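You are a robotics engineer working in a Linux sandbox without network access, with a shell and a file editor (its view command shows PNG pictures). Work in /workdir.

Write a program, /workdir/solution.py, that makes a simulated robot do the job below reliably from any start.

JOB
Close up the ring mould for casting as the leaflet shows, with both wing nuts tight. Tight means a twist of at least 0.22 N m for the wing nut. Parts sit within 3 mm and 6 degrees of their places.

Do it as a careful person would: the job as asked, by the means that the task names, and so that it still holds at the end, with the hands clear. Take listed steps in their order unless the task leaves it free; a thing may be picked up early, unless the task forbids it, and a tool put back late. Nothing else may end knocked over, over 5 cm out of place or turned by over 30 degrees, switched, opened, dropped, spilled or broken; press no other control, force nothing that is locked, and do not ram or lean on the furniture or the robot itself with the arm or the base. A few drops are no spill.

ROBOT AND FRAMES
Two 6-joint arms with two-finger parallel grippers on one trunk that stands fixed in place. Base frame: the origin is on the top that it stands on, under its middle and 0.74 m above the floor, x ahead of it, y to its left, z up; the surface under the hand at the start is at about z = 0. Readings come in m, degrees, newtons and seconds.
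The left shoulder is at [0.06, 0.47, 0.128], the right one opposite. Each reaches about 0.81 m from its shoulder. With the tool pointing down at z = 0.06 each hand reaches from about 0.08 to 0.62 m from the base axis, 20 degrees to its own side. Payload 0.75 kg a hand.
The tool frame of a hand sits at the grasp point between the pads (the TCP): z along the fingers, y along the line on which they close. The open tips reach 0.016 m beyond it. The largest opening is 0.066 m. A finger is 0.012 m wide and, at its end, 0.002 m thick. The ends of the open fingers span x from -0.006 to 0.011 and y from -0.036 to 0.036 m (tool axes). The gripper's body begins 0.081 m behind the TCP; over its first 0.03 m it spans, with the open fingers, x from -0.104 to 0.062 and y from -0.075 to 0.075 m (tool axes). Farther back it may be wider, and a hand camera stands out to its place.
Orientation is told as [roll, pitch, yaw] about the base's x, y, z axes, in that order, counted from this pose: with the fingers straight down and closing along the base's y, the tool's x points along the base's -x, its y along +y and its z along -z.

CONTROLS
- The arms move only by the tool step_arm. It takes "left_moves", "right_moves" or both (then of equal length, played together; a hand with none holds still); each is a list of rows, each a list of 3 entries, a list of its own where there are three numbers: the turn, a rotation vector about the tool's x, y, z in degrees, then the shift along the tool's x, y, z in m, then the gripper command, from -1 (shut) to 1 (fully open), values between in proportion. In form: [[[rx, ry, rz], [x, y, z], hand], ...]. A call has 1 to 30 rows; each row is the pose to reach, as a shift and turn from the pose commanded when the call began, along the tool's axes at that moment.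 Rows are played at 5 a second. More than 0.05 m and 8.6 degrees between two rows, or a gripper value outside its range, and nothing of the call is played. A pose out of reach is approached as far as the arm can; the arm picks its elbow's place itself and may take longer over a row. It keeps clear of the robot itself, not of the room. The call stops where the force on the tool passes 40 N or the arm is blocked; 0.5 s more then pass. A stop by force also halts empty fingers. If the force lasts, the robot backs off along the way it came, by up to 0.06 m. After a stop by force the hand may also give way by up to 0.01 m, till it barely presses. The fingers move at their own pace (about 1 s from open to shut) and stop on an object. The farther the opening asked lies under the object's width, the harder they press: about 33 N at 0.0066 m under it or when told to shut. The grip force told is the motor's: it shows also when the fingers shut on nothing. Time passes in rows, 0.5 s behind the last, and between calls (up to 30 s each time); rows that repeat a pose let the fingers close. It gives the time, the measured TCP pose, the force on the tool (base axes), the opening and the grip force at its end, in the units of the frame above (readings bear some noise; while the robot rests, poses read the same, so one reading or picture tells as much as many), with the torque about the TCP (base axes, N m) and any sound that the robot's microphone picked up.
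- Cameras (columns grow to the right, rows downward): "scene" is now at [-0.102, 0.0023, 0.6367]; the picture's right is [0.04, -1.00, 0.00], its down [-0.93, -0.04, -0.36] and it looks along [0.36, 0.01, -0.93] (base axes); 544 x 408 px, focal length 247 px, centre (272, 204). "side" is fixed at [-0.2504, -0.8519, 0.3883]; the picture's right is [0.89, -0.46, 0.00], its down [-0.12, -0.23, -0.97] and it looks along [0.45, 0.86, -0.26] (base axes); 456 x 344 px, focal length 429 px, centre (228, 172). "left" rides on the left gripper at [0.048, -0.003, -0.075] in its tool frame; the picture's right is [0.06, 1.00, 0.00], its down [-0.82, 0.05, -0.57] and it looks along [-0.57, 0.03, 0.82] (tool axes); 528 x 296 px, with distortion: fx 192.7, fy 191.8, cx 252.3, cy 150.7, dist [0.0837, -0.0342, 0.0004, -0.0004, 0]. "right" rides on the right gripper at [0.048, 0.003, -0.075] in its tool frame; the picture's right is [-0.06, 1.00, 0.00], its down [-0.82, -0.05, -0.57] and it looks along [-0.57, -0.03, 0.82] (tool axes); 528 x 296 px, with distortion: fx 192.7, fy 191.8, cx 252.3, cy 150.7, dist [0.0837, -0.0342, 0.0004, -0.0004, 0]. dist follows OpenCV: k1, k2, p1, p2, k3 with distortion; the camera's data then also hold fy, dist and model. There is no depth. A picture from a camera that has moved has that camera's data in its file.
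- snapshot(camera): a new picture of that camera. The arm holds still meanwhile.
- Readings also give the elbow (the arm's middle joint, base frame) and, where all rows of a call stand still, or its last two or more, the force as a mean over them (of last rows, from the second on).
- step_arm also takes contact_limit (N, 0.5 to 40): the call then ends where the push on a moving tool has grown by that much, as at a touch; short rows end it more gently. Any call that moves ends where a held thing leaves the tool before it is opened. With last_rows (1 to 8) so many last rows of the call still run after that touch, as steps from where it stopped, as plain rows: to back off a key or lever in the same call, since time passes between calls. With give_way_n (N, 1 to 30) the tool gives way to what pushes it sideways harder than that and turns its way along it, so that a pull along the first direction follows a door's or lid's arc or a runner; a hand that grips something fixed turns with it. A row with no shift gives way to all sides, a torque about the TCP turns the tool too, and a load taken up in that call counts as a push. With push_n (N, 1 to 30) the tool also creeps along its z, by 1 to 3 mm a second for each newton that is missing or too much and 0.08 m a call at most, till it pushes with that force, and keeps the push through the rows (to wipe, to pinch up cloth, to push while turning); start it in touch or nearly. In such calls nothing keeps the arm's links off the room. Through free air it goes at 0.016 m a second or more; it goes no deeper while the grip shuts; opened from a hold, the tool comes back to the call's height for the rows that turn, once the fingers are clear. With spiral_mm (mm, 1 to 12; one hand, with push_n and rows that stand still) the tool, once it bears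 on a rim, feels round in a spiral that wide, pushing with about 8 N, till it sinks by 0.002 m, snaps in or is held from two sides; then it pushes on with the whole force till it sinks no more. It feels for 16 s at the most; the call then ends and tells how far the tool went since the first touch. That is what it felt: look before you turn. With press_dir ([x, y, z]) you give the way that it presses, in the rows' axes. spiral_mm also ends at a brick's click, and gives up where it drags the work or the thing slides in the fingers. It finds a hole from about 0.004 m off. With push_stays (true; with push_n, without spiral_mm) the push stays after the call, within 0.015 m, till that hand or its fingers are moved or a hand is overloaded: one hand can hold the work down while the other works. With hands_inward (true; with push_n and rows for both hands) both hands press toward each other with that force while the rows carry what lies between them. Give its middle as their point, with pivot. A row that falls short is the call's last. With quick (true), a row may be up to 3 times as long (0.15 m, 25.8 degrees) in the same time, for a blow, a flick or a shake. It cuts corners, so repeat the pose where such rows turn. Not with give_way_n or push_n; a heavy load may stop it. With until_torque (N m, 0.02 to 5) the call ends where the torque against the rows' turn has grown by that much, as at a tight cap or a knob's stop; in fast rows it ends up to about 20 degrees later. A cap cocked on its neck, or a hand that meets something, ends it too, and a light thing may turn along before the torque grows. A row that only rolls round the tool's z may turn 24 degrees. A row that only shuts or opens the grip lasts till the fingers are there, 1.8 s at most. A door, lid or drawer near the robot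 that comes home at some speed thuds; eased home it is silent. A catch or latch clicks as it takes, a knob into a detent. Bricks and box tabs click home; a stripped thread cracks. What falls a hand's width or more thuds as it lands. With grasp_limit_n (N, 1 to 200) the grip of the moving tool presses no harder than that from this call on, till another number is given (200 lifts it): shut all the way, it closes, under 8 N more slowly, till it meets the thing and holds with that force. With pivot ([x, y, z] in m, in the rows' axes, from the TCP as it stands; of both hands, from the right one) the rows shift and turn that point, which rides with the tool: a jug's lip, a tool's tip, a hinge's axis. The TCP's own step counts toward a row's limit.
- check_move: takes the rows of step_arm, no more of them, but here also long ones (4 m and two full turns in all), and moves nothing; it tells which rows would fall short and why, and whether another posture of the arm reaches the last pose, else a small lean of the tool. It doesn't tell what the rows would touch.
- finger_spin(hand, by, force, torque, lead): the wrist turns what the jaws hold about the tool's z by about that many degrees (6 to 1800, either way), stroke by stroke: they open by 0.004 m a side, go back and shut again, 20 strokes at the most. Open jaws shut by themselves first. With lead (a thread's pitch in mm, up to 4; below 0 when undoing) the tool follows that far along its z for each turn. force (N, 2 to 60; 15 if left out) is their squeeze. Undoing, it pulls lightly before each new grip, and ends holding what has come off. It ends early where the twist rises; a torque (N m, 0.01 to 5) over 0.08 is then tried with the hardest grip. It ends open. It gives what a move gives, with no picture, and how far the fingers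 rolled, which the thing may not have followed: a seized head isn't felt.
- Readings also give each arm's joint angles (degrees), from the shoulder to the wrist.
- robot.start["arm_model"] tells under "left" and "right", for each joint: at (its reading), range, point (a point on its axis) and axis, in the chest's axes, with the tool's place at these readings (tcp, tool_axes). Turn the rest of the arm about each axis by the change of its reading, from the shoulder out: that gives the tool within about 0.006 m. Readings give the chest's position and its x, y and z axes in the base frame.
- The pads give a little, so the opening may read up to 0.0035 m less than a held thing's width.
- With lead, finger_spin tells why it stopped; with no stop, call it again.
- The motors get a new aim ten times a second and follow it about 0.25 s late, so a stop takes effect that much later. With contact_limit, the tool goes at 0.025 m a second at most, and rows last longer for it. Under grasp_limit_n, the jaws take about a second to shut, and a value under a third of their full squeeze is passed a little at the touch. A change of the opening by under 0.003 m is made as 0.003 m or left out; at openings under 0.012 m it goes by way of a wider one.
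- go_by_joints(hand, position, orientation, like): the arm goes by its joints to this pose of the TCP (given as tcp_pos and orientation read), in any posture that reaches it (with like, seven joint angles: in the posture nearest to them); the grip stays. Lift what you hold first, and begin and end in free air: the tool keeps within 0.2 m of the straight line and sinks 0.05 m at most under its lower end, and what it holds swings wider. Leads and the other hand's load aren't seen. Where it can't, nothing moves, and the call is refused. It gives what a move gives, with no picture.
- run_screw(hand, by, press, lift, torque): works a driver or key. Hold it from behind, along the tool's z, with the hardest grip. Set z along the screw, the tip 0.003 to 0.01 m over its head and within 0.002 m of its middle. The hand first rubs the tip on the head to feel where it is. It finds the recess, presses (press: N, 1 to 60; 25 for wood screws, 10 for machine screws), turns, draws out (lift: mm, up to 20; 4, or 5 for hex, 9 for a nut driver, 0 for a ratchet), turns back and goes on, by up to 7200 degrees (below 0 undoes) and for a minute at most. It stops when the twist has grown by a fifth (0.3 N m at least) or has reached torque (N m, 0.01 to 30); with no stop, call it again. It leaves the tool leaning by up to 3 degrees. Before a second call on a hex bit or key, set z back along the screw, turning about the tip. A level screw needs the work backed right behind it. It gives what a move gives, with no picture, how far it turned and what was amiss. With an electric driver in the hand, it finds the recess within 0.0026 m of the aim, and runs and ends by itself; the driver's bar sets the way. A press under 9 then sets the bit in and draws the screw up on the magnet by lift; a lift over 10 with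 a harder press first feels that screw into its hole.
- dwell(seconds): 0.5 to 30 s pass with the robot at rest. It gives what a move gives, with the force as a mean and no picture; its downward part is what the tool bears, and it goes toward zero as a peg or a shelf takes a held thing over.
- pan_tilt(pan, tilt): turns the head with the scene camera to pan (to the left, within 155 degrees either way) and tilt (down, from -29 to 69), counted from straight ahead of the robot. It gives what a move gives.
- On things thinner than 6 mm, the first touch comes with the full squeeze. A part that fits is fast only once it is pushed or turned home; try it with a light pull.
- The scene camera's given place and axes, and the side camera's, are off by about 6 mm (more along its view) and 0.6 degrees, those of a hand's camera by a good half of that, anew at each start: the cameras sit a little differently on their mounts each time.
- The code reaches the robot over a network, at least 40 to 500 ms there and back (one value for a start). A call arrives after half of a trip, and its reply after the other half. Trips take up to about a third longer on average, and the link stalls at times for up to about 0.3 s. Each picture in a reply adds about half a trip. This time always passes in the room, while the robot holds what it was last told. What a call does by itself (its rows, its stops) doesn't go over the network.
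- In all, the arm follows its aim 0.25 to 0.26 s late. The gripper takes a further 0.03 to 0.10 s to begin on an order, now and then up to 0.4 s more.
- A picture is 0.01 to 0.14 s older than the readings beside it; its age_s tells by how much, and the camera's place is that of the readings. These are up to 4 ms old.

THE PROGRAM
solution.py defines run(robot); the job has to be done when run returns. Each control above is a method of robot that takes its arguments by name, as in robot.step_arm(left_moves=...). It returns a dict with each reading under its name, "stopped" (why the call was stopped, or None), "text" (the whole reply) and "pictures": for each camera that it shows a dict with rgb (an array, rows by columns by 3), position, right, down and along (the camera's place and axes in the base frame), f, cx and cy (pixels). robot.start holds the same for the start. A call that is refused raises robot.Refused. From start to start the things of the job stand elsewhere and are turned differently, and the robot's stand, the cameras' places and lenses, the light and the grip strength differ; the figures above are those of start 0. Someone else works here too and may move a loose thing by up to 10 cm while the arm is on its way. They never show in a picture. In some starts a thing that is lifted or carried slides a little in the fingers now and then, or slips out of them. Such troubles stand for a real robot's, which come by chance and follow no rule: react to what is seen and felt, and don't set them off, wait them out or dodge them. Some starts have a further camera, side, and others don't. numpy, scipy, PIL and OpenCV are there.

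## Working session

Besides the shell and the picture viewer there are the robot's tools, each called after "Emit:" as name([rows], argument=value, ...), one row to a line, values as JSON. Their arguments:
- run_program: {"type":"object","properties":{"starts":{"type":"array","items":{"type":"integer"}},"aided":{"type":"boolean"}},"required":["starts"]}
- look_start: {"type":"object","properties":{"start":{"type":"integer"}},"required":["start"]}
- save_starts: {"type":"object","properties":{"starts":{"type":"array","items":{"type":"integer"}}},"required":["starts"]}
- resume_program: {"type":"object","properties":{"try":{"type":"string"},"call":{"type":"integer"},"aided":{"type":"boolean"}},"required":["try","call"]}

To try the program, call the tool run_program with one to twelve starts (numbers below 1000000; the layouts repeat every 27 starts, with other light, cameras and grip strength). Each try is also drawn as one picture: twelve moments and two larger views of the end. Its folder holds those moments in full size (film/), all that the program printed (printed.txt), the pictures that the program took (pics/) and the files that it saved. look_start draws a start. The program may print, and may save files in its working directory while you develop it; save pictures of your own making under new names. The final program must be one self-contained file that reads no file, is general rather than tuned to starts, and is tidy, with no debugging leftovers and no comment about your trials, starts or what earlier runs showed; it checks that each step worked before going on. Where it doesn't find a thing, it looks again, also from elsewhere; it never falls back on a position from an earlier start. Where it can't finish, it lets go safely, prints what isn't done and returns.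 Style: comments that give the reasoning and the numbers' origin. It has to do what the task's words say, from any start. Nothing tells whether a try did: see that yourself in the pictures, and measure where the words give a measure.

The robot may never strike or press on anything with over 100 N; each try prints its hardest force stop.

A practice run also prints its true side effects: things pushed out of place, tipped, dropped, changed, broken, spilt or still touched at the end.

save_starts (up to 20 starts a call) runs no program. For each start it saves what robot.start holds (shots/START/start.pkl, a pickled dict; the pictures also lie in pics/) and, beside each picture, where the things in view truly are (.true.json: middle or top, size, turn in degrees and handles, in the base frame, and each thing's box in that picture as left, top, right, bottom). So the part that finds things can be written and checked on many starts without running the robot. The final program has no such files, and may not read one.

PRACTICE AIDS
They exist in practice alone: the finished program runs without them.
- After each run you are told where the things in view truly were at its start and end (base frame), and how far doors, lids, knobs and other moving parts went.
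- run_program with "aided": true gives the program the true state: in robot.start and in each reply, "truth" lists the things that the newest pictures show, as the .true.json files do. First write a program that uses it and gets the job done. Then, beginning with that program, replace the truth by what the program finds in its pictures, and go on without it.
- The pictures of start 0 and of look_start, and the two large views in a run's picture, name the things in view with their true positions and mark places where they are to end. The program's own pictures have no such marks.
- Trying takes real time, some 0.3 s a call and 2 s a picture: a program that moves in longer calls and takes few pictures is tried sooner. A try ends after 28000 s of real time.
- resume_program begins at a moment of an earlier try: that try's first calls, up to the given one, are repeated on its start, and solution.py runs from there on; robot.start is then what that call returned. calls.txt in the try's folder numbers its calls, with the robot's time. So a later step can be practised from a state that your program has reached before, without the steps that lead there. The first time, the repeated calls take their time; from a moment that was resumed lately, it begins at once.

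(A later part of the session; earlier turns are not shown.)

View /workdir/v/a.png

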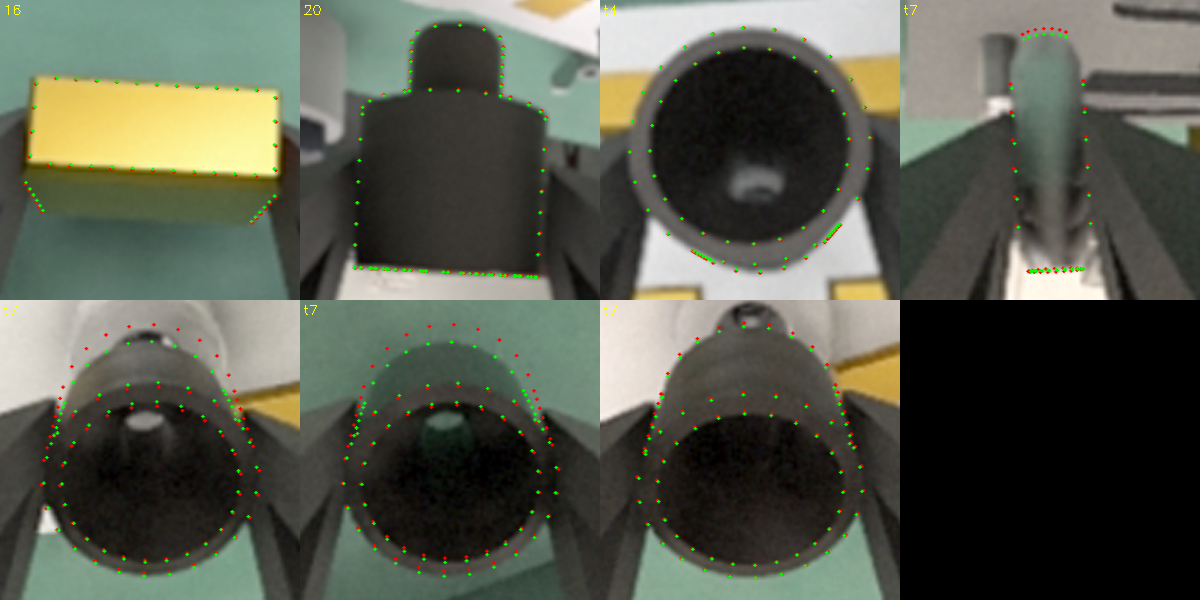

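```bash
cd /workdir; grep -B6 -A26 "held thing left" runs/028_start16/log.txt | grep -v -E "CHECKP" | cut -c1-200; grep -h -E "turn|thread|TIGHT" runs/028_start16/log.txt | cut -c1-120 | head -48
```

```text
  seat [-0.06  0.04 -0.47 -0.12 -0.18 -0.64] sh 0.91 mk 0.41 T[0.  0.  0.5] tilt 0 yaw 90.0 t 266.2
PLAN slot core left -5.5 lean 0 cost 0.0 open 30 core(348,30)1.01 -> [167.29  34.65  12.  ] 0.1s call 137
  take_in left [0.35 0.03 0.08] 9/9 0.4s []
  again [-0.03  0.07  0.37 -0.27  0.08 -0.63] sh 0.88 mk 0.48 from plan [-0.03  0.07 -0.26 -0.46 -0.29 -0.63] T[-0.   0.6  1.1] tilt 0 yaw -131.0
  reached [ 0.19  0.07  0.14  0.05 -0.03  0.61] [1.1 0.2 2.6]
STOPPED step_arm stopped in row 7 (left hand): the held thing left the tool; the commanded pose is now the measured one
HITCH in check_hold : the slot core slipped out of the fingers t 282.8 call 148
  take_in left [0.36 0.12 0.17] 9/9 0.7s []
surveyed ['half(212,-261)1.04', 'bush(337,-51)1.05', 'core(42,263)0.99', 'wash(98,35)0.99', 'nut(332,-154)0.98', 'core(331,251)0.97', 'wash(337,163)0.97', 'nut(277,-101)0.91', 'coreL(365,40)0.80']
PLAN slot core left -5.5 lean 0 cost 0.0 open 30 core(42,263)0.99 -> [167.29  34.65  12.  ] 0.0s call 150
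  take_in left [0.04 0.26 0.08] 9/9 0.3s []
  again [ 0.06  0.02 -0.07  0.03  0.23 -0.53] sh 0.88 mk 0.41 from plan [ 0.06  0.02 -0.41  2.2   0.47 -0.53] T[0.1 0.2 1. ] tilt 0 yaw -33.0
  reached [ 0.24 -0.03 -0.    0.28 -0.69  0.77] [-0.7 -0.4  2.1]
  picked 0.0151 32.5 hold [-0.11  0.    0.29 -0.37  0.03 -0.03]
  sight left [ 0.08 -0.06  0.03  0.24 -0.08  0.16] sh 1.00 mk 0.13
  hold [-0. -0.  0. -0. -0.  1.] 0.0151 T[ 0.6 -0.6 -0.6] tilt 0 yaw 90.0
  lined 11 [0.32 0.14 1.92]
  hold [ 0.  -0.   0.  -0.   0.   0.5] 0.0151 T[ 0.1 -0.5 -0.1] tilt 0 yaw 90.0
  lowered [-0.1   0.48  0.59] [-1.2  4.   7.4]
  sight left [ 0.01 -0.04 -0.04  0.15  0.06  0.1 ] sh 0.97 mk 0.18
  seat [ 0.05  0.03  0.24  0.28 -0.2  -0.97] sh 0.88 mk 0.43 T[-0.   0.   0.5] tilt 0 yaw 90.0 t 330.9
PLAN slot core left -5.5 lean 0 cost 0.0 open 30 core(331,251)0.97 -> [167.23 -35.35  12.  ] 0.1s call 183
  take_in left [0.33 0.25 0.08] 8/8 0.5s []
  again [-0.02  0.07  1.   -0.04  0.07 -0.21] sh 0.67 mk 0.32 from plan [-0.02  0.07  2.88  0.47  0.25 -0.21] T[0.5 0.5 0.7] tilt 0 yaw -1.0
  reached [-0.01 -0.05 -0.13  0.83 -0.39  0.18] [ 0.9 -0.5  2.1]
  picked 0.0151 32.6 hold [-0.09 -0.26 -0.04 -0.99  0.03 -0.08]
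  sight left [ 0.01 -0.02  0.02  0.09  0.07  0.18] sh 0.99 mk 0.19
  hold [ 0.    0.   -0.   -0.    0.   -0.25] 0.0151 T[-0.1 -0.9  0.5] tilt 0 yaw 90.0
  lined 3 [-0.19  0.34  2.4 ]
  hold [ 0.   -0.   -0.    0.    0.    0.25] 0.0151 T[-0.1 -0.8  0.5] tilt 0 yaw 90.0
--
  seat [-0.2  -0.05 -0.75 -0.41  0.03 -0.76] sh 0.91 mk 0.40 T[ 0.  -0.   0.5] tilt 0 yaw -90.0 t 505.3
PLAN upper half right -5.1 lean 0 cost 0.0 open 50 half(212,-261)1.04 -> [195.26  -0.38  24.  ] 0.1s call 272
  take_in right [ 0.21 -0.26  0.07] 6/6 0.6s []
  again [ 0.02  0.07 -0.6   1.35 -1.43 -0.64] sh 0.92 mk 0.37 from plan [ 0.02  0.07 -0.76  0.93 -0.83 -0.64] T[ 0.1 -0.2  0.6] tilt 0 yaw 115.0
  reached [-0.17 -0.    0.49 -0.78 -1.02 -0.3 ] [-0.4  1.3  3.3]
STOPPED step_arm stopped in row 6 (right hand): the held thing left the tool; the commanded pose is now the measured one
HITCH in check_hold : the upper half slipped out of the fingers t 529.8 call 285
  take_in right [ 0.18 -0.3   0.17] 6/6 0.4s []
surveyed ['half(213,-267)0.90', 'wash(336,163)0.97', 'wash(98,34)0.97', 'bush(337,-51)0.94', 'nut(277,-100)0.86', 'nut(332,-154)0.81']
PLAN upper half right -5.1 lean 0 cost 0.0 open 50 half(213,-267)0.90 -> [195.26  -0.38  24.  ] 0.1s call 287
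  take_in right [ 0.21 -0.26  0.08] 6/6 0.4s []
  again [ 0.01  0.01  1.26 -0.99  1.12 -0.71] sh 0.94 mk 0.37 from plan [ 0.01  0.01  1.38 -1.56  1.51 -0.71] T[ 0.5 -0.2  0.7] tilt 0 yaw 115.0
  reached [ 0.06  0.03 -0.12 -0.39 -0.24  0.28] [1.  0.9 2.7]
  picked 0.0356 33.5 hold [ 0.01 -0.03 -0.12 -0.25 -0.   -0.11]
  sight right [0. 0. 0. 0. 0. 0.] sh 0.00 mk -1.00
  hold [ 0.23 -0.05 -0.14  0.05  0.5  -0.03] 0.0356 T[-0.1 -1.   1.5] tilt 0 yaw 90.0
  lined 7 [ 0.16 -0.2   2.04]
  hold [ 0.04  0.    0.04 -0.06 -0.    0.05] 0.0356 T[ 0.4 -1.2  0.9] tilt 0 yaw 90.0
  lowered [-0.38  0.17 -0.93] [0.1 2.  2.6]
  sight right [ 0.01  0.02  0.11 -0.47 -0.17 -0.72] sh 0.89 mk 0.26
  seat [ 0.05  0.06  0.22 -0.22 -0.03 -0.6 ] sh 0.95 mk 0.28 T[0. 0. 0.] tilt 0 yaw 90.0 t 581.1
PLAN pouring bush right -5.1 lean 0 cost 0.0 open 46 bush(337,-51)0.94 -> [195.26  -0.38  44.  ] 0.1s call 324
  take_in right [ 0.34 -0.05  0.09] 5/5 0.2s []
  again [-0.01 -0.08 -0.    0.49 -0.17 -0.42] sh 0.91 mk 0.32 from plan [-0.01 -0.08 -0.    1.24 -0.71 -0.42] T[-0.9  0.2  0.4] tilt 0 yaw -23.0
  reached [-0.    0.16  0.01 -0.52  0.34  0.59] [1.  0.3 1.8]
  picked 0.031 32.4 hold [-0.01 -0.06  0.02 -0.57  0.   -1.2 ]
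  sight right [ 0.03 -0.14  0.16 -0.28  0.12 -0.83] sh 0.91 mk 0.27
  hold [-0.  0. -0.  0.  0.  0.] 0.031 T[-1.4 -0.5  0. ] tilt 0 yaw 8.0
  lined 3 [ 0.39 -0.14  2.28]
  hold [ 0.   -0.   -0.    0.    0.    0.25] 0.031 T[-0.7 -1.1 -0.2] tilt 0 yaw 7.0
  thread [-2.03  0.81  0.35] [ 1.1 -0.6 10.4] 0.0151 89.92607167267577
  thread [-0.1   1.18  0.82] [ 2.2 10.3  4.6] 0.0151 89.66863502835272
  turn 182 j6 90 w 0.0151 off [-0.86  0.89 18.98] z 23.9 F [0.5 4.8 0.4] Tz 0.06 n 488
  turn 180 j6 89 w 0.0151 off [-1.76  0.89 19.7 ] z 23.2 F [ 0.   2.5 -1. ] Tz 0.05 n 493
  turn 181 j6 90 w 0.0151 off [-1.27  0.99 20.22] z 22.6 F [1.  3.6 0.4] Tz 0.04 n 498
  turn 180 j6 90 w 0.0151 off [-1.87  0.99 20.35] z 22.0 F [0.3 4.4 0.2] Tz 0.05 n 503
  turn 180 j6 89 w 0.0151 off [-1.67  0.9  20.47] z 21.4 F [0.5 2.6 0. ] Tz 0.01 n 508
  turn 180 j6 89 w 0.0151 off [-1.67  1.1  20.6 ] z 20.7 F [-0.4 -0.1  0.7] Tz 0.07 n 513
  turn 181 j6 90 w 0.0151 off [-1.88  1.2  21.02] z 20.1 F [0.1 3.9 1.9] Tz 0.03 n 518
  turn 180 j6 89 w 0.0151 off [-2.38  1.   21.34] z 19.5 F [ 0.1  2.9 -0.4] Tz 0.06 n 523
  turn 181 j6 89 w 0.0151 off [-1.59  0.9  21.37] z 18.9 F [0.4 1.8 0.4] Tz 0.08 n 528
  turn 181 j6 89 w 0.0151 off [-1.7   1.   21.38] z 18.2 F [0.4 3.2 0.3] Tz 0.09 n 533
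  turn 181 j6 -71 w 0.0151 off [-0.19  0.4  21.37] z 18.2 F [-0.8 -0.4  0. ] Tz -0.21 n 538
  turn 4 j6 -70 w 0.0151 off [-0.08  0.31 21.38] z 18.2 F [0.8 0.  0.4] Tz 0.08 n 539
  turn 4 j6 -66 w 0.0151 off [-0.18  0.42 21.4 ] z 18.1 F [0.8 0.9 1.1] Tz 0.23 n 540
  turn 4 j6 -63 w 0.0155 off [-0.19  0.41 21.4 ] z 18.1 F [-0.3 -2.8  0.1] Tz 0.26 n 541
  turn 4 j6 -59 w 0.0155 off [-0.08  0.22 21.42] z 18.1 F [-0.2 -1.7  0.1] Tz 0.34 n 542
  turn 4 j6 -55 w 0.0155 off [-0.18  0.21 21.43] z 18.1 F [ 0.5 -0.6  0.2] Tz 0.43 n 543
  turn 4 j6 -52 w 0.0158 off [-0.18  0.31 21.45] z 18.1 F [ 0.  -2.7 -0.5] Tz 0.41 n 544
  turn 4 j6 -48 w 0.0158 off [-0.28  0.31 21.46] z 18.1 F [ 0.3 -0.8 -0.3] Tz 0.56 n 545
TIGHT 950.7
  turn 155 j6 90 w 0.0151 off [ 1.11  1.28 18.3 ] z 23.4 F [ 0.3 -1.   1.6] Tz 0.05 n 563
  turn 180 j6 90 w 0.0151 off [ 0.98  0.97 18.82] z 22.8 F [ 1.  -1.6  2.1] Tz 0.04 n 568
  turn 180 j6 90 w 0.0151 off [ 1.16  1.09 19.53] z 22.2 F [0.  0.  0.8] Tz 0.04 n 573
  turn 180 j6 89 w 0.0151 off [ 0.76  0.99 20.15] z 21.6 F [-0.4  0.2 -0.3] Tz 0.02 n 578
  turn 181 j6 90 w 0.0151 off [ 0.96  1.19 20.68] z 20.9 F [0.  1.8 0. ] Tz -0.02 n 583
  turn 180 j6 90 w 0.0151 off [ 0.45  1.   20.99] z 20.3 F [-1.6  5.3  0.1] Tz 0.04 n 588
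  turn 180 j6 89 w 0.0151 off [ 1.24  1.26 21.15] z 19.7 F [-0.1  2.2  0.7] Tz 0.09 n 593
  turn 181 j6 89 w 0.0151 off [ 0.83  0.98 21.75] z 19.1 F [ 1.  -0.7  1.2] Tz 0.06 n 598
  turn 181 j6 89 w 0.0151 off [ 1.11  1.58 21.58] z 18.4 F [0.  2.1 1.5] Tz 0.07 n 603
  turn 181 j6 90 w 0.0151 off [ 1.3   1.47 21.8 ] z 17.8 F [-1.1  3.8  0. ] Tz 0.08 n 608
  turn 180 j6 -45 w 0.0151 off [-0.37  1.27 22.18] z 17.7 F [ 0.8 -1.8  0.7] Tz -0.2 n 613
  turn 4 j6 -43 w 0.0151 off [-0.36  1.25 22.2 ] z 17.7 F [-0.8  0.8  0.3] Tz 0.15 n 614
  turn 4 j6 -40 w 0.0151 off [-0.38  1.17 22.2 ] z 17.6 F [ 0.1 -1.5  0.9] Tz 0.23 n 615
  turn 4 j6 -36 w 0.0155 off [-0.28  1.18 22.29] z 17.6 F [ 1.2 -3.6  1.2] Tz 0.3 n 616
  turn 4 j6 -32 w 0.0151 off [-0.38  1.39 22.3 ] z 17.6 F [-1.7  1.3 -0.8] Tz 0.34 n 617
  turn 4 j6 -29 w 0.0155 off [-0.39  1.31 22.29] z 17.6 F [-1.1  0.2  0.1] Tz 0.41 n 618
  turn 4 j6 -25 w 0.0158 off [-0.3   1.33 22.28] z 17.6 F [-2.1  0.7  0. ] Tz 0.5 n 619
  turn 4 j6 -21 w 0.0158 off [-0.28  1.33 22.3 ] z 17.6 F [-1.2  1.3 -1. ] Tz 0.5 n 620
  turn 4 j6 -18 w 0.0158 off [-0.21  1.24 22.3 ] z 17.6 F [ 1.2 -3.2  2.3] Tz 0.58 n 621
TIGHT 1096.2
```

```bash
cd /workdir && wc -l src/* && cat src/00_head.py src/10_geometry.py src/20_parts.py
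```

```text
   11 src/00_head.py
  213 src/10_geometry.py
  162 src/20_parts.py
  197 src/30_view.py
   51 src/40_chain.py
   50 src/45_hand.py
  200 src/50_arm.py
  102 src/55_room.py
  151 src/60_finding.py
  188 src/70_bench.py
  121 src/75_planning.py
  233 src/80_job.py
  144 src/85_nuts.py
   10 src/90_run.py
 1833 total
"""Close up the ring mould."""

import itertools
from typing import NamedTuple

import cv2
import numpy as np
from numpy.linalg import norm
from scipy.linalg import block_diag
from scipy.ndimage import distance_transform_edt, gaussian_filter1d
from scipy.spatial.transform import Rotation


# ---------------------------------------------------------------- rigid poses
# A pose is a 4 x 4 matrix. Lengths are in m; angles are in degrees unless they belong to a
# twist (rotation vector and shift, six numbers) or to a vector of joint angles.

MM = 1e-3
X, Y, Z = np.eye(3)
FINGERS_DOWN = np.diag([-1.0, 1.0, -1.0])  # the tool's axes at orientation [0, 0, 0]


def pose(place=(0, 0, 0), axes=None):
    out = np.eye(4)
    out[:3, 3] = place
    if axes is not None:
        out[:3, :3] = axes
    return out


def shift(x=0.0, y=0.0, z=0.0):
    return pose((x, y, z))


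def turn(axis, degrees):
    return pose(axes=cv2.Rodrigues(np.asarray(axis, float) * np.radians(degrees))[0])


def inverse(frame):
    return pose(-frame[:3, :3].T @ frame[:3, 3], frame[:3, :3].T)


def from_twist(twist):
    return pose(twist[3:], cv2.Rodrigues(np.array(twist[:3], float))[0])


def to_twist(frame):
    return np.r_[Rotation.from_matrix(frame[:3, :3]).as_rotvec(), frame[:3, 3]]


def adjoint(frame):
    """The matrix that carries a twist from this frame's axes and origin to its parent's."""
    axes = frame[:3, :3]
    return np.block([[axes, np.zeros((3, 3))], [np.cross(frame[:3, 3], axes.T).T, axes]])


def gap_between(start, end):
    """The turn and the shift that lead from one pose to another, in the base's axes."""
    return np.r_[Rotation.from_matrix(end[:3, :3] @ start[:3, :3].T).as_rotvec(), end[:3, 3] - start[:3, 3]]


def nudged(frame, twist):
    """The pose turned about its own origin and shifted, both in the base's axes."""
    return pose(frame[:3, 3] + twist[3:], from_twist(twist)[:3, :3] @ frame[:3, :3])


def carry(frame, points):
    return np.asarray(points, float) @ frame[:3, :3].T + frame[:3, 3]


def squared_up(axes):
    u, _, vt = np.linalg.svd(axes)
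    return u @ vt


def hand_pose(place, yaw=0.0, pitch=0.0, roll=0.0):
    """A tool pose, leaning about its own y and x before it is yawed."""
    return pose(place, Rotation.from_euler("xyz", [roll, pitch, yaw], degrees=True).as_matrix() @ FINGERS_DOWN)


def heading(frame):
    return np.degrees(np.arctan2(frame[1, 0], frame[0, 0]))


def angle_between(a, b):
    return np.degrees(np.arctan2(norm(np.cross(a, b)), np.dot(a, b)))


def wrapped(degrees, period=360.0):
    return (degrees + period / 2) % period - period / 2


def lattice(*axes):
    return np.stack(np.meshgrid(*axes, indexing="ij"), -1).reshape(-1, len(axes))


def around(reach, step):
    count = int(round(reach / step))
    return np.arange(-count, count + 1) * step


# ---------------------------------------------------------------- solids and their edges
# Every thing is a few boxes and cylinders. They tell which edges a camera can see, which pixels
# the thing covers and how far the hand is from it. An edge sample is a point and a direction.


def line(start, end, count, margin=0.08):
    start, end = np.asarray(start, float), np.asarray(end, float)
    along = np.linspace(margin, 1 - margin, count)[:, None]
    return np.c_[start + (end - start) * along, np.tile((end - start) / norm(end - start), (count, 1))]


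def circle(x, y, z, radius, count=20):
    """Edge samples of a level circle, given in mm."""
    a = np.arange(count) * 2 * np.pi / count
    return np.c_[(x + radius * np.cos(a)) * MM, (y + radius * np.sin(a)) * MM, np.full(count, z * MM),
                 -np.sin(a), np.cos(a), np.zeros(count)]


def rectangle(x, y, z, length, width, step=4.0):
    """Edge samples of a level rectangle, given in mm."""
    corners = np.array([(x + a * length / 2, y + b * width / 2, z) for a, b in ((-1, -1), (1, -1), (1, 1), (-1, 1))])
    return np.vstack([line(a * MM, b * MM, max(3, int(norm(b - a) / step)))
                      for a, b in zip(corners, np.roll(corners, -1, 0))])


def carry_edges(frame, edges):
    return np.c_[carry(frame, edges[:, :3]), edges[:, 3:] @ frame[:3, :3].T]


class Solid:
    """A box, or a cylinder along its z, by its middle's pose and its half sizes."""

    def __init__(self, frame, half, is_round):
        self.frame, self.half, self.is_round = frame, np.asarray(half, float), is_round

    def moved(self, frame):
        return Solid(frame @ self.frame, self.half, self.is_round)

    def local(self, points):
        return (points - self.frame[:3, 3]) @ self.frame[:3, :3]

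    def distance(self, points):
        """Signed distance of points from the surface."""
        p = np.abs(self.local(points))
        if self.is_round:
            out = np.stack([np.hypot(p[..., 0], p[..., 1]) - self.half[0], p[..., 2] - self.half[2]], -1)
        else:
            out = p - self.half
        return norm(np.maximum(out, 0), axis=-1) + np.minimum(out.max(-1), 0)

    def hides(self, points, eye, grow=-0.25 * MM):
        """Whether the solid, grown a little, lies between the eye and each point."""
        start = self.local(eye)
        way = self.local(points) - start
        way = np.where(np.abs(way) < 1e-9, 1e-9, way)
        half = self.half + grow
        low, high = (-half - start) / way, (half - start) / way
        enter, leave = np.minimum(low, high).max(1), np.maximum(low, high).min(1)
        if self.is_round:
            a, b = (way[:, :2] ** 2).sum(1), way[:, :2] @ start[:2]
            root = np.sqrt(np.maximum(b * b - a * (start[:2] @ start[:2] - half[0] ** 2), 0))
            enter, leave = np.maximum(enter, (-b - root) / a), np.minimum(leave, (-b + root) / a)
        return np.maximum(enter, 0) < np.minimum(leave, 1)

    def flanks(self, eye, count=6):
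        """The upright edges: a box's four corners, or a cylinder's two outlines as the eye sees them."""
        if self.is_round:
            x, y, _ = self.local(eye)
            spread = np.arccos(min(1.0, self.half[0] / max(np.hypot(x, y), 1e-9)))
            feet = [self.half[0] * np.array([np.cos(a), np.sin(a)]) for a in np.arctan2(y, x) + [-spread, spread]]
        else:
            feet = lattice([-1, 1], [-1, 1]) * self.half[:2]
        return carry_edges(self.frame, np.vstack([line([*f, -self.half[2]], [*f, self.half[2]], count, 0.15)
                                                  for f in feet]))


def block(x, y, length, width, bottom, top):
    """An upright box, given in mm."""
    return Solid(pose(np.array([x, y, (bottom + top) / 2]) * MM), np.array([length, width, top - bottom]) * MM / 2, False)


def rod(x, y, radius, bottom, top):
    """An upright cylinder, given in mm."""
    return Solid(pose(np.array([x, y, (bottom + top) / 2]) * MM), np.array([radius, radius, (top - bottom) / 2]) * MM, True)


def limb(start, end, radius):
    """A cylinder between two points, longer by its radius at either end."""
    way = (end - start) / norm(end - start)
    axes = Rotation.align_vectors([way], [Z])[0].as_matrix()
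    return Solid(pose((start + end) / 2, axes), [radius, radius, norm(end - start) / 2 + radius], True)


def skin(solids, step):
    """Points spread over the solids' surfaces."""
    clouds = []
    for solid in solids:
        points = lattice(*[np.linspace(-1, 1, int(2 * half / step) + 2) for half in solid.half])
        points = points[np.abs(points).max(1) == 1]
        if solid.is_round:
            points[:, :2] *= (np.abs(points[:, :2]).max(1) / np.maximum(np.hypot(*points[:, :2].T), 1e-9))[:, None]
        clouds.append(carry(solid.frame, points * solid.half))
    return np.vstack(clouds)


class Shape:
    """Solids, the sharp edges on them, and those solids whose flanks show as edges too."""

    def __init__(self, solids, edges, flanked=()):
        self.solids, self.edges, self.flanked = list(solids), np.vstack(edges), list(flanked)

    def moved(self, frame):
        return Shape([s.moved(frame) for s in self.solids], [carry_edges(frame, self.edges)],
                     [s.moved(frame) for s in self.flanked])

    def __add__(self, other):
        return Shape(self.solids + other.solids, [self.edges, other.edges], self.flanked + other.flanked)

    def seen_from(self, eye):
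        edges = np.vstack([self.edges] + [s.flanks(eye) for s in self.flanked])
        for solid in self.solids:
            edges = edges[~solid.hides(edges[:, :3], eye)]
        return edges


# ---------------------------------------------------------------- the parts
# Sizes in mm, measured from close pictures. A part's frame lies in the middle of its foot, z up.
# The mould's frame lies in the middle of the lower half's top face, y along its length.

MOULD_TOP = 24 * MM  # above the table
DOWEL_HOLES = [(37, 79), (-37, -79)]
POCKETS = [(x, y) for y in (35, -35) for x in (28, -28)]
STUDS = [(0, 79), (0, -79)]

LOWER_HALF = Shape(
    [block(0, 0, 106, 192, -24, -3), block(0, 0, 30, 250, -24, -12)] + [rod(x, y, 4, 0, 24.5) for x, y in STUDS],
    [rectangle(0, 0, 0, 106, 192, 5)] + [circle(x, y, 0, 4.9, 16) for x, y in DOWEL_HOLES]
    + [rectangle(x, y, -2.7, 16.5, 38.4) for x, y in POCKETS])

PAD = shift(2 * MM, 0, 13.5 * MM)  # the spot on the finger tips that grips, in the tool's frame


class Grip(NamedTuple):
    tool: np.ndarray  # in the part's frame
    width: float
    cost: float
    seats: bool  # whether the part can be fitted in this grip, or only be moved on the table


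def grips(height, width, leans, spin=0, cost=0.0, seats=True):
    """Grips across the part at this height (mm), the hand leaning about the line on which it closes."""
    return [Grip(hand_pose((0, 0, height * MM), spin, lean) @ inverse(PAD), width * MM, cost + abs(lean) / 15, seats)
            for lean in leans]


class Rest:
    """A way in which a thing lies on the table, and how it then looks.

    Flanks of metal mirror the mat; only what faces up shows its own colour. So `face` holds points
    on the thing as seen from above, and `surround` points just beside it and in its bore.
    """

    def __init__(self, shape, frame, period, bore):
        self.frame = frame
        solids = [solid.moved(frame) for solid in shape.solids]
        self.size = 2 * np.abs(skin(solids, 0.01)[:, :2]).max()
        cell = max(0.5 * MM, self.size / 90)
        points = skin(solids, 0.6 * cell)
        middle = int(self.size / 2 / cell) + 12
        tops = np.zeros((2 * middle + 1,) * 2)
        np.maximum.at(tops, tuple((np.round(points[:, :2] / cell).astype(int) + middle).T), points[:, 2] + 1e-6)
        spots = lattice(*[(np.arange(len(tops)) - middle) * cell] * 2)
        covered = (tops > 0) & (norm(spots, axis=1) >= bore * MM).reshape(tops.shape)
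        outside, nearest = distance_transform_edt(~covered, return_indices=True)
        spots = np.c_[spots, tops[tuple(nearest)].ravel()]
        low = spots[:, 2] < 0.07  # what is higher may be seen against the wall
        draw = np.random.default_rng(0).permutation
        self.face = draw(spots[low & (distance_transform_edt(covered).ravel() > 2.2)])[:90]
        self.surround = draw(spots[low & ((outside > 2.5) & (outside < 7)).ravel()])[:90]
        self.step = min(4 * cell, 0.01)  # of the search
        self.yaws = np.arange(0, period, 12 if self.size < 0.1 else 6) if period else [0]


def tipped(axis, middle, height):
    """The pose of a part that has fallen over about this axis, by its middle's height before and after (mm)."""
    return shift(z=height * MM) @ turn(axis, 90) @ shift(z=-middle * MM)


class Kind:
    """A sort of thing: its shape and looks, the turns that leave it as it was, and the ways to grip it."""

    def __init__(self, name, count, tone, shape, height, period, two_ended=False, bore=0, fallen=(), ways=()):
        self.name, self.count, self.tone, self.shape, self.height = name, count, tone, shape, height * MM
        self.is_round = period == 0
        step = max(solid.half.max() for solid in shape.solids) / 4
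        self.skin = skin(shape.solids, step)
        self.pith = skin([Solid(s.frame, np.maximum(s.half - 3 * MM, 0.5 * MM), s.is_round) for s in shape.solids], step)
        self.spins = np.array([turn(Z, angle) for angle in range(0, 360, period or 15)])
        self.likes = np.vstack([self.spins, shift(z=self.height) @ turn(X, 180) @ self.spins]) if two_ended else self.spins
        self.rests = [Rest(shape, np.eye(4), period, bore)]
        self.rests += [Rest(shape, frame, 180 if two_ended else 360, 0) for frame in fallen]
        self.grips = sorted(ways, key=lambda grip: grip.cost)


LEANS = (0, -15, 15, -25, 25, -33, 33, -40, 40, -48, 48, -55, 55)
ACROSS = (-70, 70, -90, 90)  # for a part that lies on its side, to move it where it can be taken by its end
PIN = Kind("dowel pin", 2, "light",
           Shape([rod(0, 0, 5, 0.5, 31.5)], [circle(0, 0, z, 3.6, 20) for z in (0, 32)], [rod(0, 0, 5, 2, 30)]),
           32, 0, two_ended=True, fallen=[tipped(Y, 16, 5)], ways=grips(18, 10, LEANS) + grips(16, 10, ACROSS, seats=False))
CORE = Kind("slot core", 4, "warm",
            Shape([block(0, 0, 15, 37, 0.5, 28.5)], [rectangle(0, 0, z, 13.3, 35.2, 3) for z in (0, 29)],
                  [block(0, 0, 16, 38, 2, 27)]),
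            29, 180, two_ended=True, fallen=[tipped(Y, 14.5, 8), tipped(X, 14.5, 19)],
            ways=grips(18, 16, LEANS, 90) + grips(18, 38, LEANS, 0, 1.5)
            + grips(14.5, 16, ACROSS, 90, seats=False) + grips(14.5, 38, ACROSS, seats=False))
UPPER_HALF = Kind("upper half", 1, "light", Shape(
    [block(0, 0, 106, 192, 0, 13), rod(0, 0, 18, 0, 34)],
    [rectangle(0, 0, 13, 106, 192, 5), circle(0, 0, 34, 18), circle(0, 0, 34, 8.4)]
    + [circle(x, y, 13, 5.25, 12) for x, y in DOWEL_HOLES] + [circle(x, y, 13, 4.5, 12) for x, y in STUDS]
    + [rectangle(x, y, 13, 16.8, 38.8) for x, y in POCKETS]),
    34, 180, ways=[grip for spin in (90, 0, 45, 135) for grip in grips(19, 36, [0], spin, abs(spin - 90) / 90)])
BUSH = Kind("pouring bush", 1, "dark",
            Shape([rod(0, 0, 16, 13, 40), rod(0, 0, 8, 0, 13)],
                  [circle(0, 0, 40, 16, 24), circle(0, 0, 40, 13.3, 24), circle(0, 0, 13, 16, 24), circle(0, 0, 0, 8, 12)],
                  [rod(0, 0, 16, 14, 40), rod(0, 0, 8, 0, 12)]),
            40, 0, fallen=[tipped(Y, 20, 16)], ways=grips(26, 32, LEANS) + grips(26, 32, ACROSS, seats=False))
WASHER = Kind("washer", 2, "dark",
              Shape([rod(0, 0, 12, 0, 5)], [circle(0, 0, z, r, n) for z in (0, 5) for r, n in ((12.1, 24), (4.5, 12))]),
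              5, 0, two_ended=True, bore=5, ways=grips(3, 24, LEANS))
# Each wing is a round lobe on a web; the upper rim of the lobe shines.
WINGS = [shift(side * 14.2 * MM, 0, 14.7 * MM) @ turn(X, 90) for side in (1, -1)]
# Gripped square to the wings, the hub reads 1.2 mm wider and rolls off by an eighth of a half turn.
# So the fingers take it where it is narrowest, and on the side where they drive the wings when tightening.
HUB_FLATS = -22.5
TURNING = Grip(hand_pose((0, 0, 5 * MM), HUB_FLATS) @ shift(-0.5 * MM, 0, -PAD[2, 3]), 16 * MM, 0, True)
NUT = Kind("wing nut", 2, "light",
           Shape([rod(0, 0, 8, 0, 11), block(0, 0, 26, 3.8, 5, 11)] + [rod(0, 0, 6.3, -1.9, 1.9).moved(w) for w in WINGS],
                 [circle(0, 0, 11, 7.5), circle(0, 0, 11, 3.9, 12)]
                 + [carry_edges(w, circle(0, 0, z, 6.3, 24)[3:10]) for w in WINGS for z in (-1.9, 1.9)]),
           21, 180, bore=3.5,
           ways=[TURNING] + grips(5, 16, LEANS[1:], HUB_FLATS, 1, seats=False) + grips(5, 16, LEANS, -HUB_FLATS, 1, seats=False)
           + grips(14, 41, LEANS, 90, 3, seats=False))

# What has to stay where it is. The leaflet leans back on its stand.
HOLDER = Kind("dowel holder", 1, "warm", Shape([block(0, 0, 50, 170, 0, 16)], [rectangle(0, 0, 16, 50, 170)]), 16, 180)
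INGOT = Kind("ingot", 2, "light", Shape([block(0, 0, 46, 176, 0, 32)], [rectangle(0, 0, 32, 38, 166)]), 32, 180)
SHEET = shift(-0.072) @ turn(Y, -62) @ shift(0.149)
LEAFLET = Kind("leaflet", 1, "light",
               Shape([block(0, 0, 298, 420, -6, 0).moved(SHEET)], [carry_edges(SHEET, rectangle(0, 0, 0, 298, 420, 12))]),
               265, 360)
LEAFLET.rests[0].yaws = around(45, 3)  # it faces the robot


PARTS = [UPPER_HALF, CORE, BUSH, NUT, WASHER, PIN]  # the large ones first
OTHERS = [LEAFLET, HOLDER, INGOT]


class Thing:
    """Something that has been seen: its pose, which of its kind's rests that is, and how sure (0 to 1) it is."""

    def __init__(self, kind, frame, rest=None, mark=1.0):
        self.kind, self.frame, self.rest, self.mark = kind, frame, rest or kind.rests[0], mark

    @property
    def solids(self):
        return [solid.moved(self.frame) for solid in self.kind.shape.solids]

    @property
    def middle(self):
        return carry(self.frame, Z * self.kind.height / 2)

    @property
    def spot(self):
        """The frame on the table in which it has its rest."""
        return self.frame @ inverse(self.rest.frame)

    def overlaps(self, other):
        if norm(self.middle - other.middle) > (self.rest.size + other.rest.size) * 0.7:
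            return False
        return any(solid.distance(carry(a.frame, a.kind.pith)).min() < 0
                   for a, b in ((self, other), (other, self)) for solid in b.solids)


def solids_of(things):
    return [solid for thing in things for solid in thing.solids]
```

```bash
cd /workdir && cat src/50_arm.py src/55_room.py
```

```text
# ---------------------------------------------------------------- one arm

SIGHTING_NOISE = leeway(0.12, 0.12, 0.25, 0.25)  # what is left between a calibrated arm and its pictures


class Arm:
    """An arm that learns where it truly is from its pictures of the mould.

    Its poses are true poses in the frame in which the mould was first seen. Its `angles` are those
    that the motors read. Its `flaws` are what lies between the two: an offset for each joint, a
    twist of the arm's foot and a twist of the camera on its mount.
    """

    def __init__(self, robot, side):
        self.robot, self.side = robot, side
        self.chain = Chain(robot.start["arm_model"][side], robot.start["chest position"])
        self.mount, mount_doubt, _ = fit_mount(View(robot.start["pictures"][side]), side)
        self.flaws = np.zeros(18)
        # The spread of the joints' zeros as calibration shows it; the foot's takes in the scene camera's error.
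        self.first_doubt = block_diag(np.diag(np.radians([1.2, 0.7, 0.7, 2.5, 2.5, 2.5]) ** 2),
                                      leeway(0.35, 1.0, 6, 1.5), mount_doubt)
        self.doubt = self.first_doubt
        self.sightings = []
        self.opening = WIDEST
        self.lag = np.zeros((6, 2))  # for each joint, how much more it sags and sticks than `trail` supposes
        self.lag_doubt = np.tile(np.diag(np.radians([0.2, 0.1]) ** 2), (6, 1, 1))
        self.note(robot.start)
        self.aim = self.aim_for(self.angles)

    # ---- where it is

    def note(self, reply):
        self.reply = reply
        roll, pitch, yaw = self.reads("orientation")
        self.angles = self.chain.solve(hand_pose(self.reads("tcp_pos"), yaw, pitch, roll))

    def reads(self, name):
        return np.array(self.reply[f"{self.side}_{name}"])

    @property
    def width(self):
        return float(self.reads("grip_width"))

    def foot(self):
        return pose(self.chain.shoulder) @ from_twist(self.flaws[6:12])

    def links(self, angles):
        base = self.foot() @ pose(-self.chain.shoulder)
        return [base @ link for link in self.chain.links(angles + self.flaws[:6])]

    @property
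    def tool(self):
        return self.links(self.angles)[-1]

    @property
    def lens(self):
        """From the tool to the camera."""
        return self.mount @ from_twist(self.flaws[12:])

    def solve(self, tools):
        return self.chain.solve(pose(self.chain.shoulder) @ inverse(self.foot()) @ tools) - self.flaws[:6]

    def slopes(self, angles, frame):
        """How the camera's twist, told in this frame, follows from the flaws."""
        *links, tool = self.links(angles)
        back = inverse(frame)
        joints = [adjoint(back @ link)[:, :3] @ axis for link, axis in zip(links, Chain.AXES)]
        return np.c_[np.transpose(joints), adjoint(back @ self.foot()), adjoint(back @ tool @ self.lens)]

    def doubt_at(self, view, frame):
        """How far from its place a thing may seem to be in this picture, as the covariance of its twist."""
        slopes = self.slopes(view.angles, frame)
        return slopes @ self.doubt @ slopes.T + SIGHTING_NOISE

    def look(self):
        view = View(self.robot.snapshot(camera=self.side)["pictures"][self.side])
        view.angles = self.chain.solve(view.camera @ inverse(MOUNTS[self.side]))
        view.camera = self.links(view.angles)[-1] @ self.lens
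        view.blind = finger_mask(view, self.lens, self.width)
        return view

    def learn(self, view, mould, fit):
        """Takes in that the mould, which is at `mould`, seemed to be at `fit`, and corrects the view's camera."""
        noise = np.linalg.inv(fit.information / 4 + 1e-3 * np.eye(6)) + SIGHTING_NOISE
        self.sightings.append((view.angles, inverse(view.camera) @ fit.frame, np.linalg.inv(noise)))
        for _ in range(3):
            information = np.linalg.inv(self.first_doubt)
            pull = information @ self.flaws
            for angles, seen, weight in self.sightings:
                miss = to_twist(inverse(mould) @ self.links(angles)[-1] @ self.lens @ seen)
                slopes = self.slopes(angles, mould)
                information += slopes.T @ weight @ slopes
                pull += slopes.T @ weight @ miss
            self.doubt = np.linalg.inv(information)
            self.flaws -= self.doubt @ pull
        view.camera = self.links(view.angles)[-1] @ self.lens

    # ---- how it moves

    def trail(self, angles, sense):
        """By how much the joints rest beyond their command after turning in this sense (-1 to 1).

        Measured on slow ramps: the shoulder's sag and friction grow with the reach.
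        """
        reach = self.chain.upper * np.cos(angles[1]) + self.chain.fore * np.cos(angles[1] + angles[2])
        sag = np.radians([0, 2.4 * reach, 0.4, 0, 0, 0]) + self.lag[:, 0]
        friction = np.radians([0.15, 0.22 + 1.1 * reach, 0.3, 0.15, 0.15, 0.2]) + self.lag[:, 1]
        return sag - friction * sense

    def aim_for(self, angles, sense=0):
        """The commanded pose that leaves the joints at these angles after turning in this sense."""
        return self.chain.tool(angles - self.trail(angles, sense))

    def way(self, start, end, stride):
        """Joint angles from start to end, the TCP evenly round the shoulder, outward and upward."""
        ends = np.array([self.chain.tool(start)[:3, 3], self.chain.tool(end)[:3, 3]]) - self.chain.shoulder
        polar = np.c_[np.hypot(*ends[:, :2].T), np.arctan2(ends[:, 1], ends[:, 0]), ends[:, 2]]
        count = int(max(norm(ends[1] - ends[0]), 0.28 * np.abs(end - start).max()) / stride) + 1
        parts = np.arange(1, count + 1)[:, None] / count
        tools = np.array([self.chain.tool(angles) for angles in start + (end - start) * parts])
        radius, azimuth, height = (polar[0] + (polar[1] - polar[0]) * parts).T
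        tools[:, :3, 3] = np.c_[radius * np.cos(azimuth), radius * np.sin(azimuth), height] + self.chain.shoulder
        return self.chain.solve(tools)

    def play(self, twists, **options):
        """One call of rows, as twists from the commanded pose. Returns why the robot stopped early, or None."""
        grip = 2 * self.opening / WIDEST - 1
        rows = [[np.degrees(twist[:3]).tolist(), twist[3:].tolist(), grip] for twist in twists]
        self.note(self.robot.step_arm(**{f"{self.side}_moves": rows}, **options))
        self.aim = self.aim_for(self.angles) if self.reply["stopped"] else self.aim @ from_twist(twists[-1])
        return self.reply["stopped"]

    def command(self, aims):
        """Leads the commanded pose through these poses, or till the robot stops."""
        fine, last = [], self.aim
        for aim in aims:
            gap = gap_between(last, aim)
            count = int(max(norm(gap[3:]) / 0.048, np.degrees(norm(gap[:3])) / 8.4)) + 1  # a row's limits
            fine += [nudged(last, gap * k / count) for k in range(1, count + 1)]
            last = aim
        # Twenty rows turn by less than half a turn, so that their rotation vectors don't wrap.
        for chunk in np.array_split(fine, (len(fine) + 19) // 20):
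            if self.play([to_twist(inverse(self.aim) @ aim) for aim in chunk]):
                return self.reply["stopped"]
        return None

    def follow(self, path, rest=2, free=True, drift=0.0):
        """Moves along these joint angles, with the command ahead by what the joints will trail.

        The joints count as turning by `drift` more in each row than they do.
        """
        senses = np.tanh((np.diff([self.angles, *path], axis=0) + drift) / np.radians(0.04))
        aims = [self.aim_for(angles, sense) for angles, sense in zip(path, senses)]
        travel = np.abs(path[-1] - self.angles)
        stopped = self.command(aims + aims[-1:] * rest)
        if free and not stopped:
            self.learn_lag(self.angles - path[-1], senses[-1], travel)
        return stopped

    def learn_lag(self, misses, senses, travel):
        """A Kalman filter for each joint's sag and friction; the sag is known less well after a long way."""
        for joint in np.flatnonzero((np.abs(senses) > 0.7) & (np.abs(misses) < np.radians(1))):
            doubt, slope = self.lag_doubt[joint], np.array([1, -senses[joint]])
            doubt += np.diag([np.radians(0.05) ** 2 + (0.01 * min(travel[joint], 0.3)) ** 2, np.radians(0.03) ** 2])
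            gain = doubt @ slope / (slope @ doubt @ slope + np.radians(0.1) ** 2)
            self.lag[joint] += gain * misses[joint]
            doubt -= np.outer(gain, slope @ doubt)

    def move(self, tool, stride=0.03, **options):
        return self.follow(self.way(self.angles, self.solve(tool), stride), **options)

    def sink(self, tool, free=True):
        """A small step down to this pose.

        No joint is turned back against a descent for the sake of a small error: crossing the
        shoulder's friction takes a centimetre of command and ends farther off than before.
        """
        goal = self.solve(tool)
        return self.follow([goal], 1, free, drift=goal - self.solve(shift(z=3 * MM) @ tool))

    def roll(self, degrees, pace=23, **options):
        """Turns the last joint alone, clockwise as seen from behind the hand, at `pace` degrees a row."""
        count = int(np.ceil(abs(degrees) / pace))
        angles = np.radians(degrees) * np.r_[1:count + 1, count] / count
        return self.play([np.r_[0, 0, angle, 0, 0, 0] for angle in angles], **options)

    def set_opening(self, opening):
        self.opening = opening
        self.play(np.zeros((3, 6)))
        return self.width

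    def take_aim(self):
        """Makes the commanded pose known again after a call that moved it by itself."""
        aim = self.aim_for(self.angles)
        orientation = Rotation.from_matrix(aim[:3, :3] @ FINGERS_DOWN).as_euler("xyz", degrees=True)
        self.note(self.robot.go_by_joints(hand=self.side, position=aim[:3, 3].tolist(), orientation=orientation.tolist(),
                                          like=self.reads("joint angles").tolist()))
        self.aim = aim


# ---------------------------------------------------------------- room to move

# The robot's own fixed parts, measured from the hands' pictures: the head's post, and the arms' feet.
POST = [rod(0, 0, 50, 0, 40), block(0, 0, 74, 74, 40, 53), rod(0, 0, 33, 53, 102),
        rod(0, 0, 18, 0, 450).moved(shift(-0.003, 0, 0.1) @ turn(Y, -20))]
FEET = [solid for y in (470, -470) for solid in (rod(60, y, 102, 0, 12), rod(60, y, 72, 0, 150), block(-60, y, 100, 104, 0, 70))]

# The hand behind the fingers, in the tool's frame: rail, small camera, motor, big camera housing, wrist.
HAND_BODY = [block(-1, 0, 52, 156, -106, -62), block(42, 0, 36, 22, -92, -70), block(-8, 0, 62, 52, -140, -106),
             block(-80, 0, 70, 52, -148, -100), block(0, 0, 64, 64, -230, -140)]


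def arm_solids(arm, with_hand):
    """The upper arm and the forearm as they stand now, and if asked for the hand."""
    _, shoulder, elbow, _, wrist, _, tool = arm.links(arm.angles)
    solids = [limb(shoulder[:3, 3], elbow[:3, 3], 0.05), limb(elbow[:3, 3], wrist[:3, 3], 0.05)]
    if with_hand:
        solids += [solid.moved(tool) for solid in HAND_BODY + [block(-2, 0, 50, 130, -62, 17)]]
    return solids


BODY_SKIN = skin(HAND_BODY, 0.02)


def hand_points(opening):
    """Points on the hand, in the tool's frame. Each finger is a wedge that grows from its tip to its root."""
    points = []
    for back in (0, 3, 6, 10, 14, 19, 25, 32, 40, 50, 62, 74):
        grown = min(back, 62)
        for x in np.linspace(-2 - 0.36 * grown, 7 + 0.22 * grown, 3 + grown // 20):
            points += [(x, y, 16 - back) for y in (0.1 * grown, 1.5 + 0.43 * grown)]
    return np.vstack([*both_fingers(np.array(points), opening), BODY_SKIN])


def clearance(tools, points, solids, enough=0.03):
    """For each tool pose, how near the points that ride with it come to the solids."""
    clouds = points @ tools[:, :3, :3].transpose(0, 2, 1) + tools[:, None, :3, 3]
    low, high = clouds.min(1), clouds.max(1)
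    gaps = np.full(len(tools), enough)
    for solid in solids:
        middle, reach = solid.frame[:3, 3], np.abs(solid.frame[:3, :3]) @ solid.half + enough
        near = ((low < middle + reach) & (high > middle - reach)).all(1)
        if near.any():
            gaps[near] = np.minimum(gaps[near], solid.distance(clouds[near]).min(1))
    return gaps


def lowest(tools, points):
    """For each tool pose, the height of the lowest point."""
    return (tools[:, 2, :3] @ points.T).min(1) + tools[:, 2, 3]


def route(arm, goal, points, solids):
    """Joint angles that lead through free air to the goal, or None.

    The direct way comes first; then ways that draw the hand up and toward its shoulder at either end.
    """
    def drawn_in(tool, inward, up):
        out = (tool[:3, 3] - arm.chain.shoulder) * [1, 1, 0]
        return shift(*(up * Z - out / norm(out) * min(inward, max(norm(out) - 0.25, 0)))) @ tool

    start = arm.tool
    ends = np.array([start, goal])
    # 15 mm cover what the joints trail on the way; an end that has less sets the measure.
    wanted = min(0.015, clearance(ends, points, solids).min() - 2 * MM, lowest(ends, points).min() - 2 * MM)
    detours = [(0, 0), (0, 0.025), (0.03, 0.05), (0.09, 0.03), (0.09, 0.08), (0.18, 0.08), (0.28, 0.12)]
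    for leave, arrive in sorted(itertools.product(detours, repeat=2), key=np.sum):
        stops = [drawn_in(tool, *detour) for tool, detour in ((start, leave), (goal, arrive)) if any(detour)]
        knots = [arm.angles, *arm.solve(np.array(stops + [goal]))]
        if arm.chain.room(np.array(knots[1:])).min() < 1:
            continue
        path = np.vstack([arm.way(a, b, 0.012) for a, b in zip(knots, knots[1:])])
        tools = np.array([arm.links(angles)[-1] for angles in path])
        if (arm.chain.room(path).min() > min(1, arm.chain.room(arm.angles) - 1)
                and min(clearance(tools, points, solids).min(), lowest(tools, points).min()) > wanted):
            return np.vstack([arm.way(a, b, 0.03) for a, b in zip(knots, knots[1:])])
    return None


def comfort(arm, tools, backs, opening, solids):
    """How good each tool pose is to work at, with the way to it from a pose farther back; -inf if it won't do."""
    points = hand_points(opening)
    # The fingers' tips may just touch the table; the hand's body has to stay well off it.
    usable = (lowest(tools, points) > -0.8 * MM) & (lowest(tools, BODY_SKIN) > 8 * MM)
    room = np.minimum(arm.chain.room(arm.solve(tools)), arm.chain.room(arm.solve(backs)))
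    usable &= room > 4
    marks = np.full(len(tools), -np.inf)
    if usable.any():
        tools, backs = tools[usable], backs[usable]
        stages = [tools * (1 - part) + backs * part for part in (0, 0.3, 0.65, 1)]
        gap = np.min([clearance(stage, points, solids) for stage in stages], 0) / MM
        body_gap = np.min([clearance(stage, BODY_SKIN, solids) for stage in stages[::3]], 0) / MM
        marks[usable] = np.where((gap > 1) & (body_gap > 4), -12 / np.maximum(gap, 1) - 40 / np.maximum(body_gap, 1)
                                 - 15 / np.minimum(room[usable], 30), -np.inf)
    return marks


def rolled_to(arm, tool, degrees):
    """The tool's pose, rolled about its own z till the last joint stands at this angle."""
    return tool @ turn(Z, degrees - np.degrees(arm.solve(tool)[5]))
```

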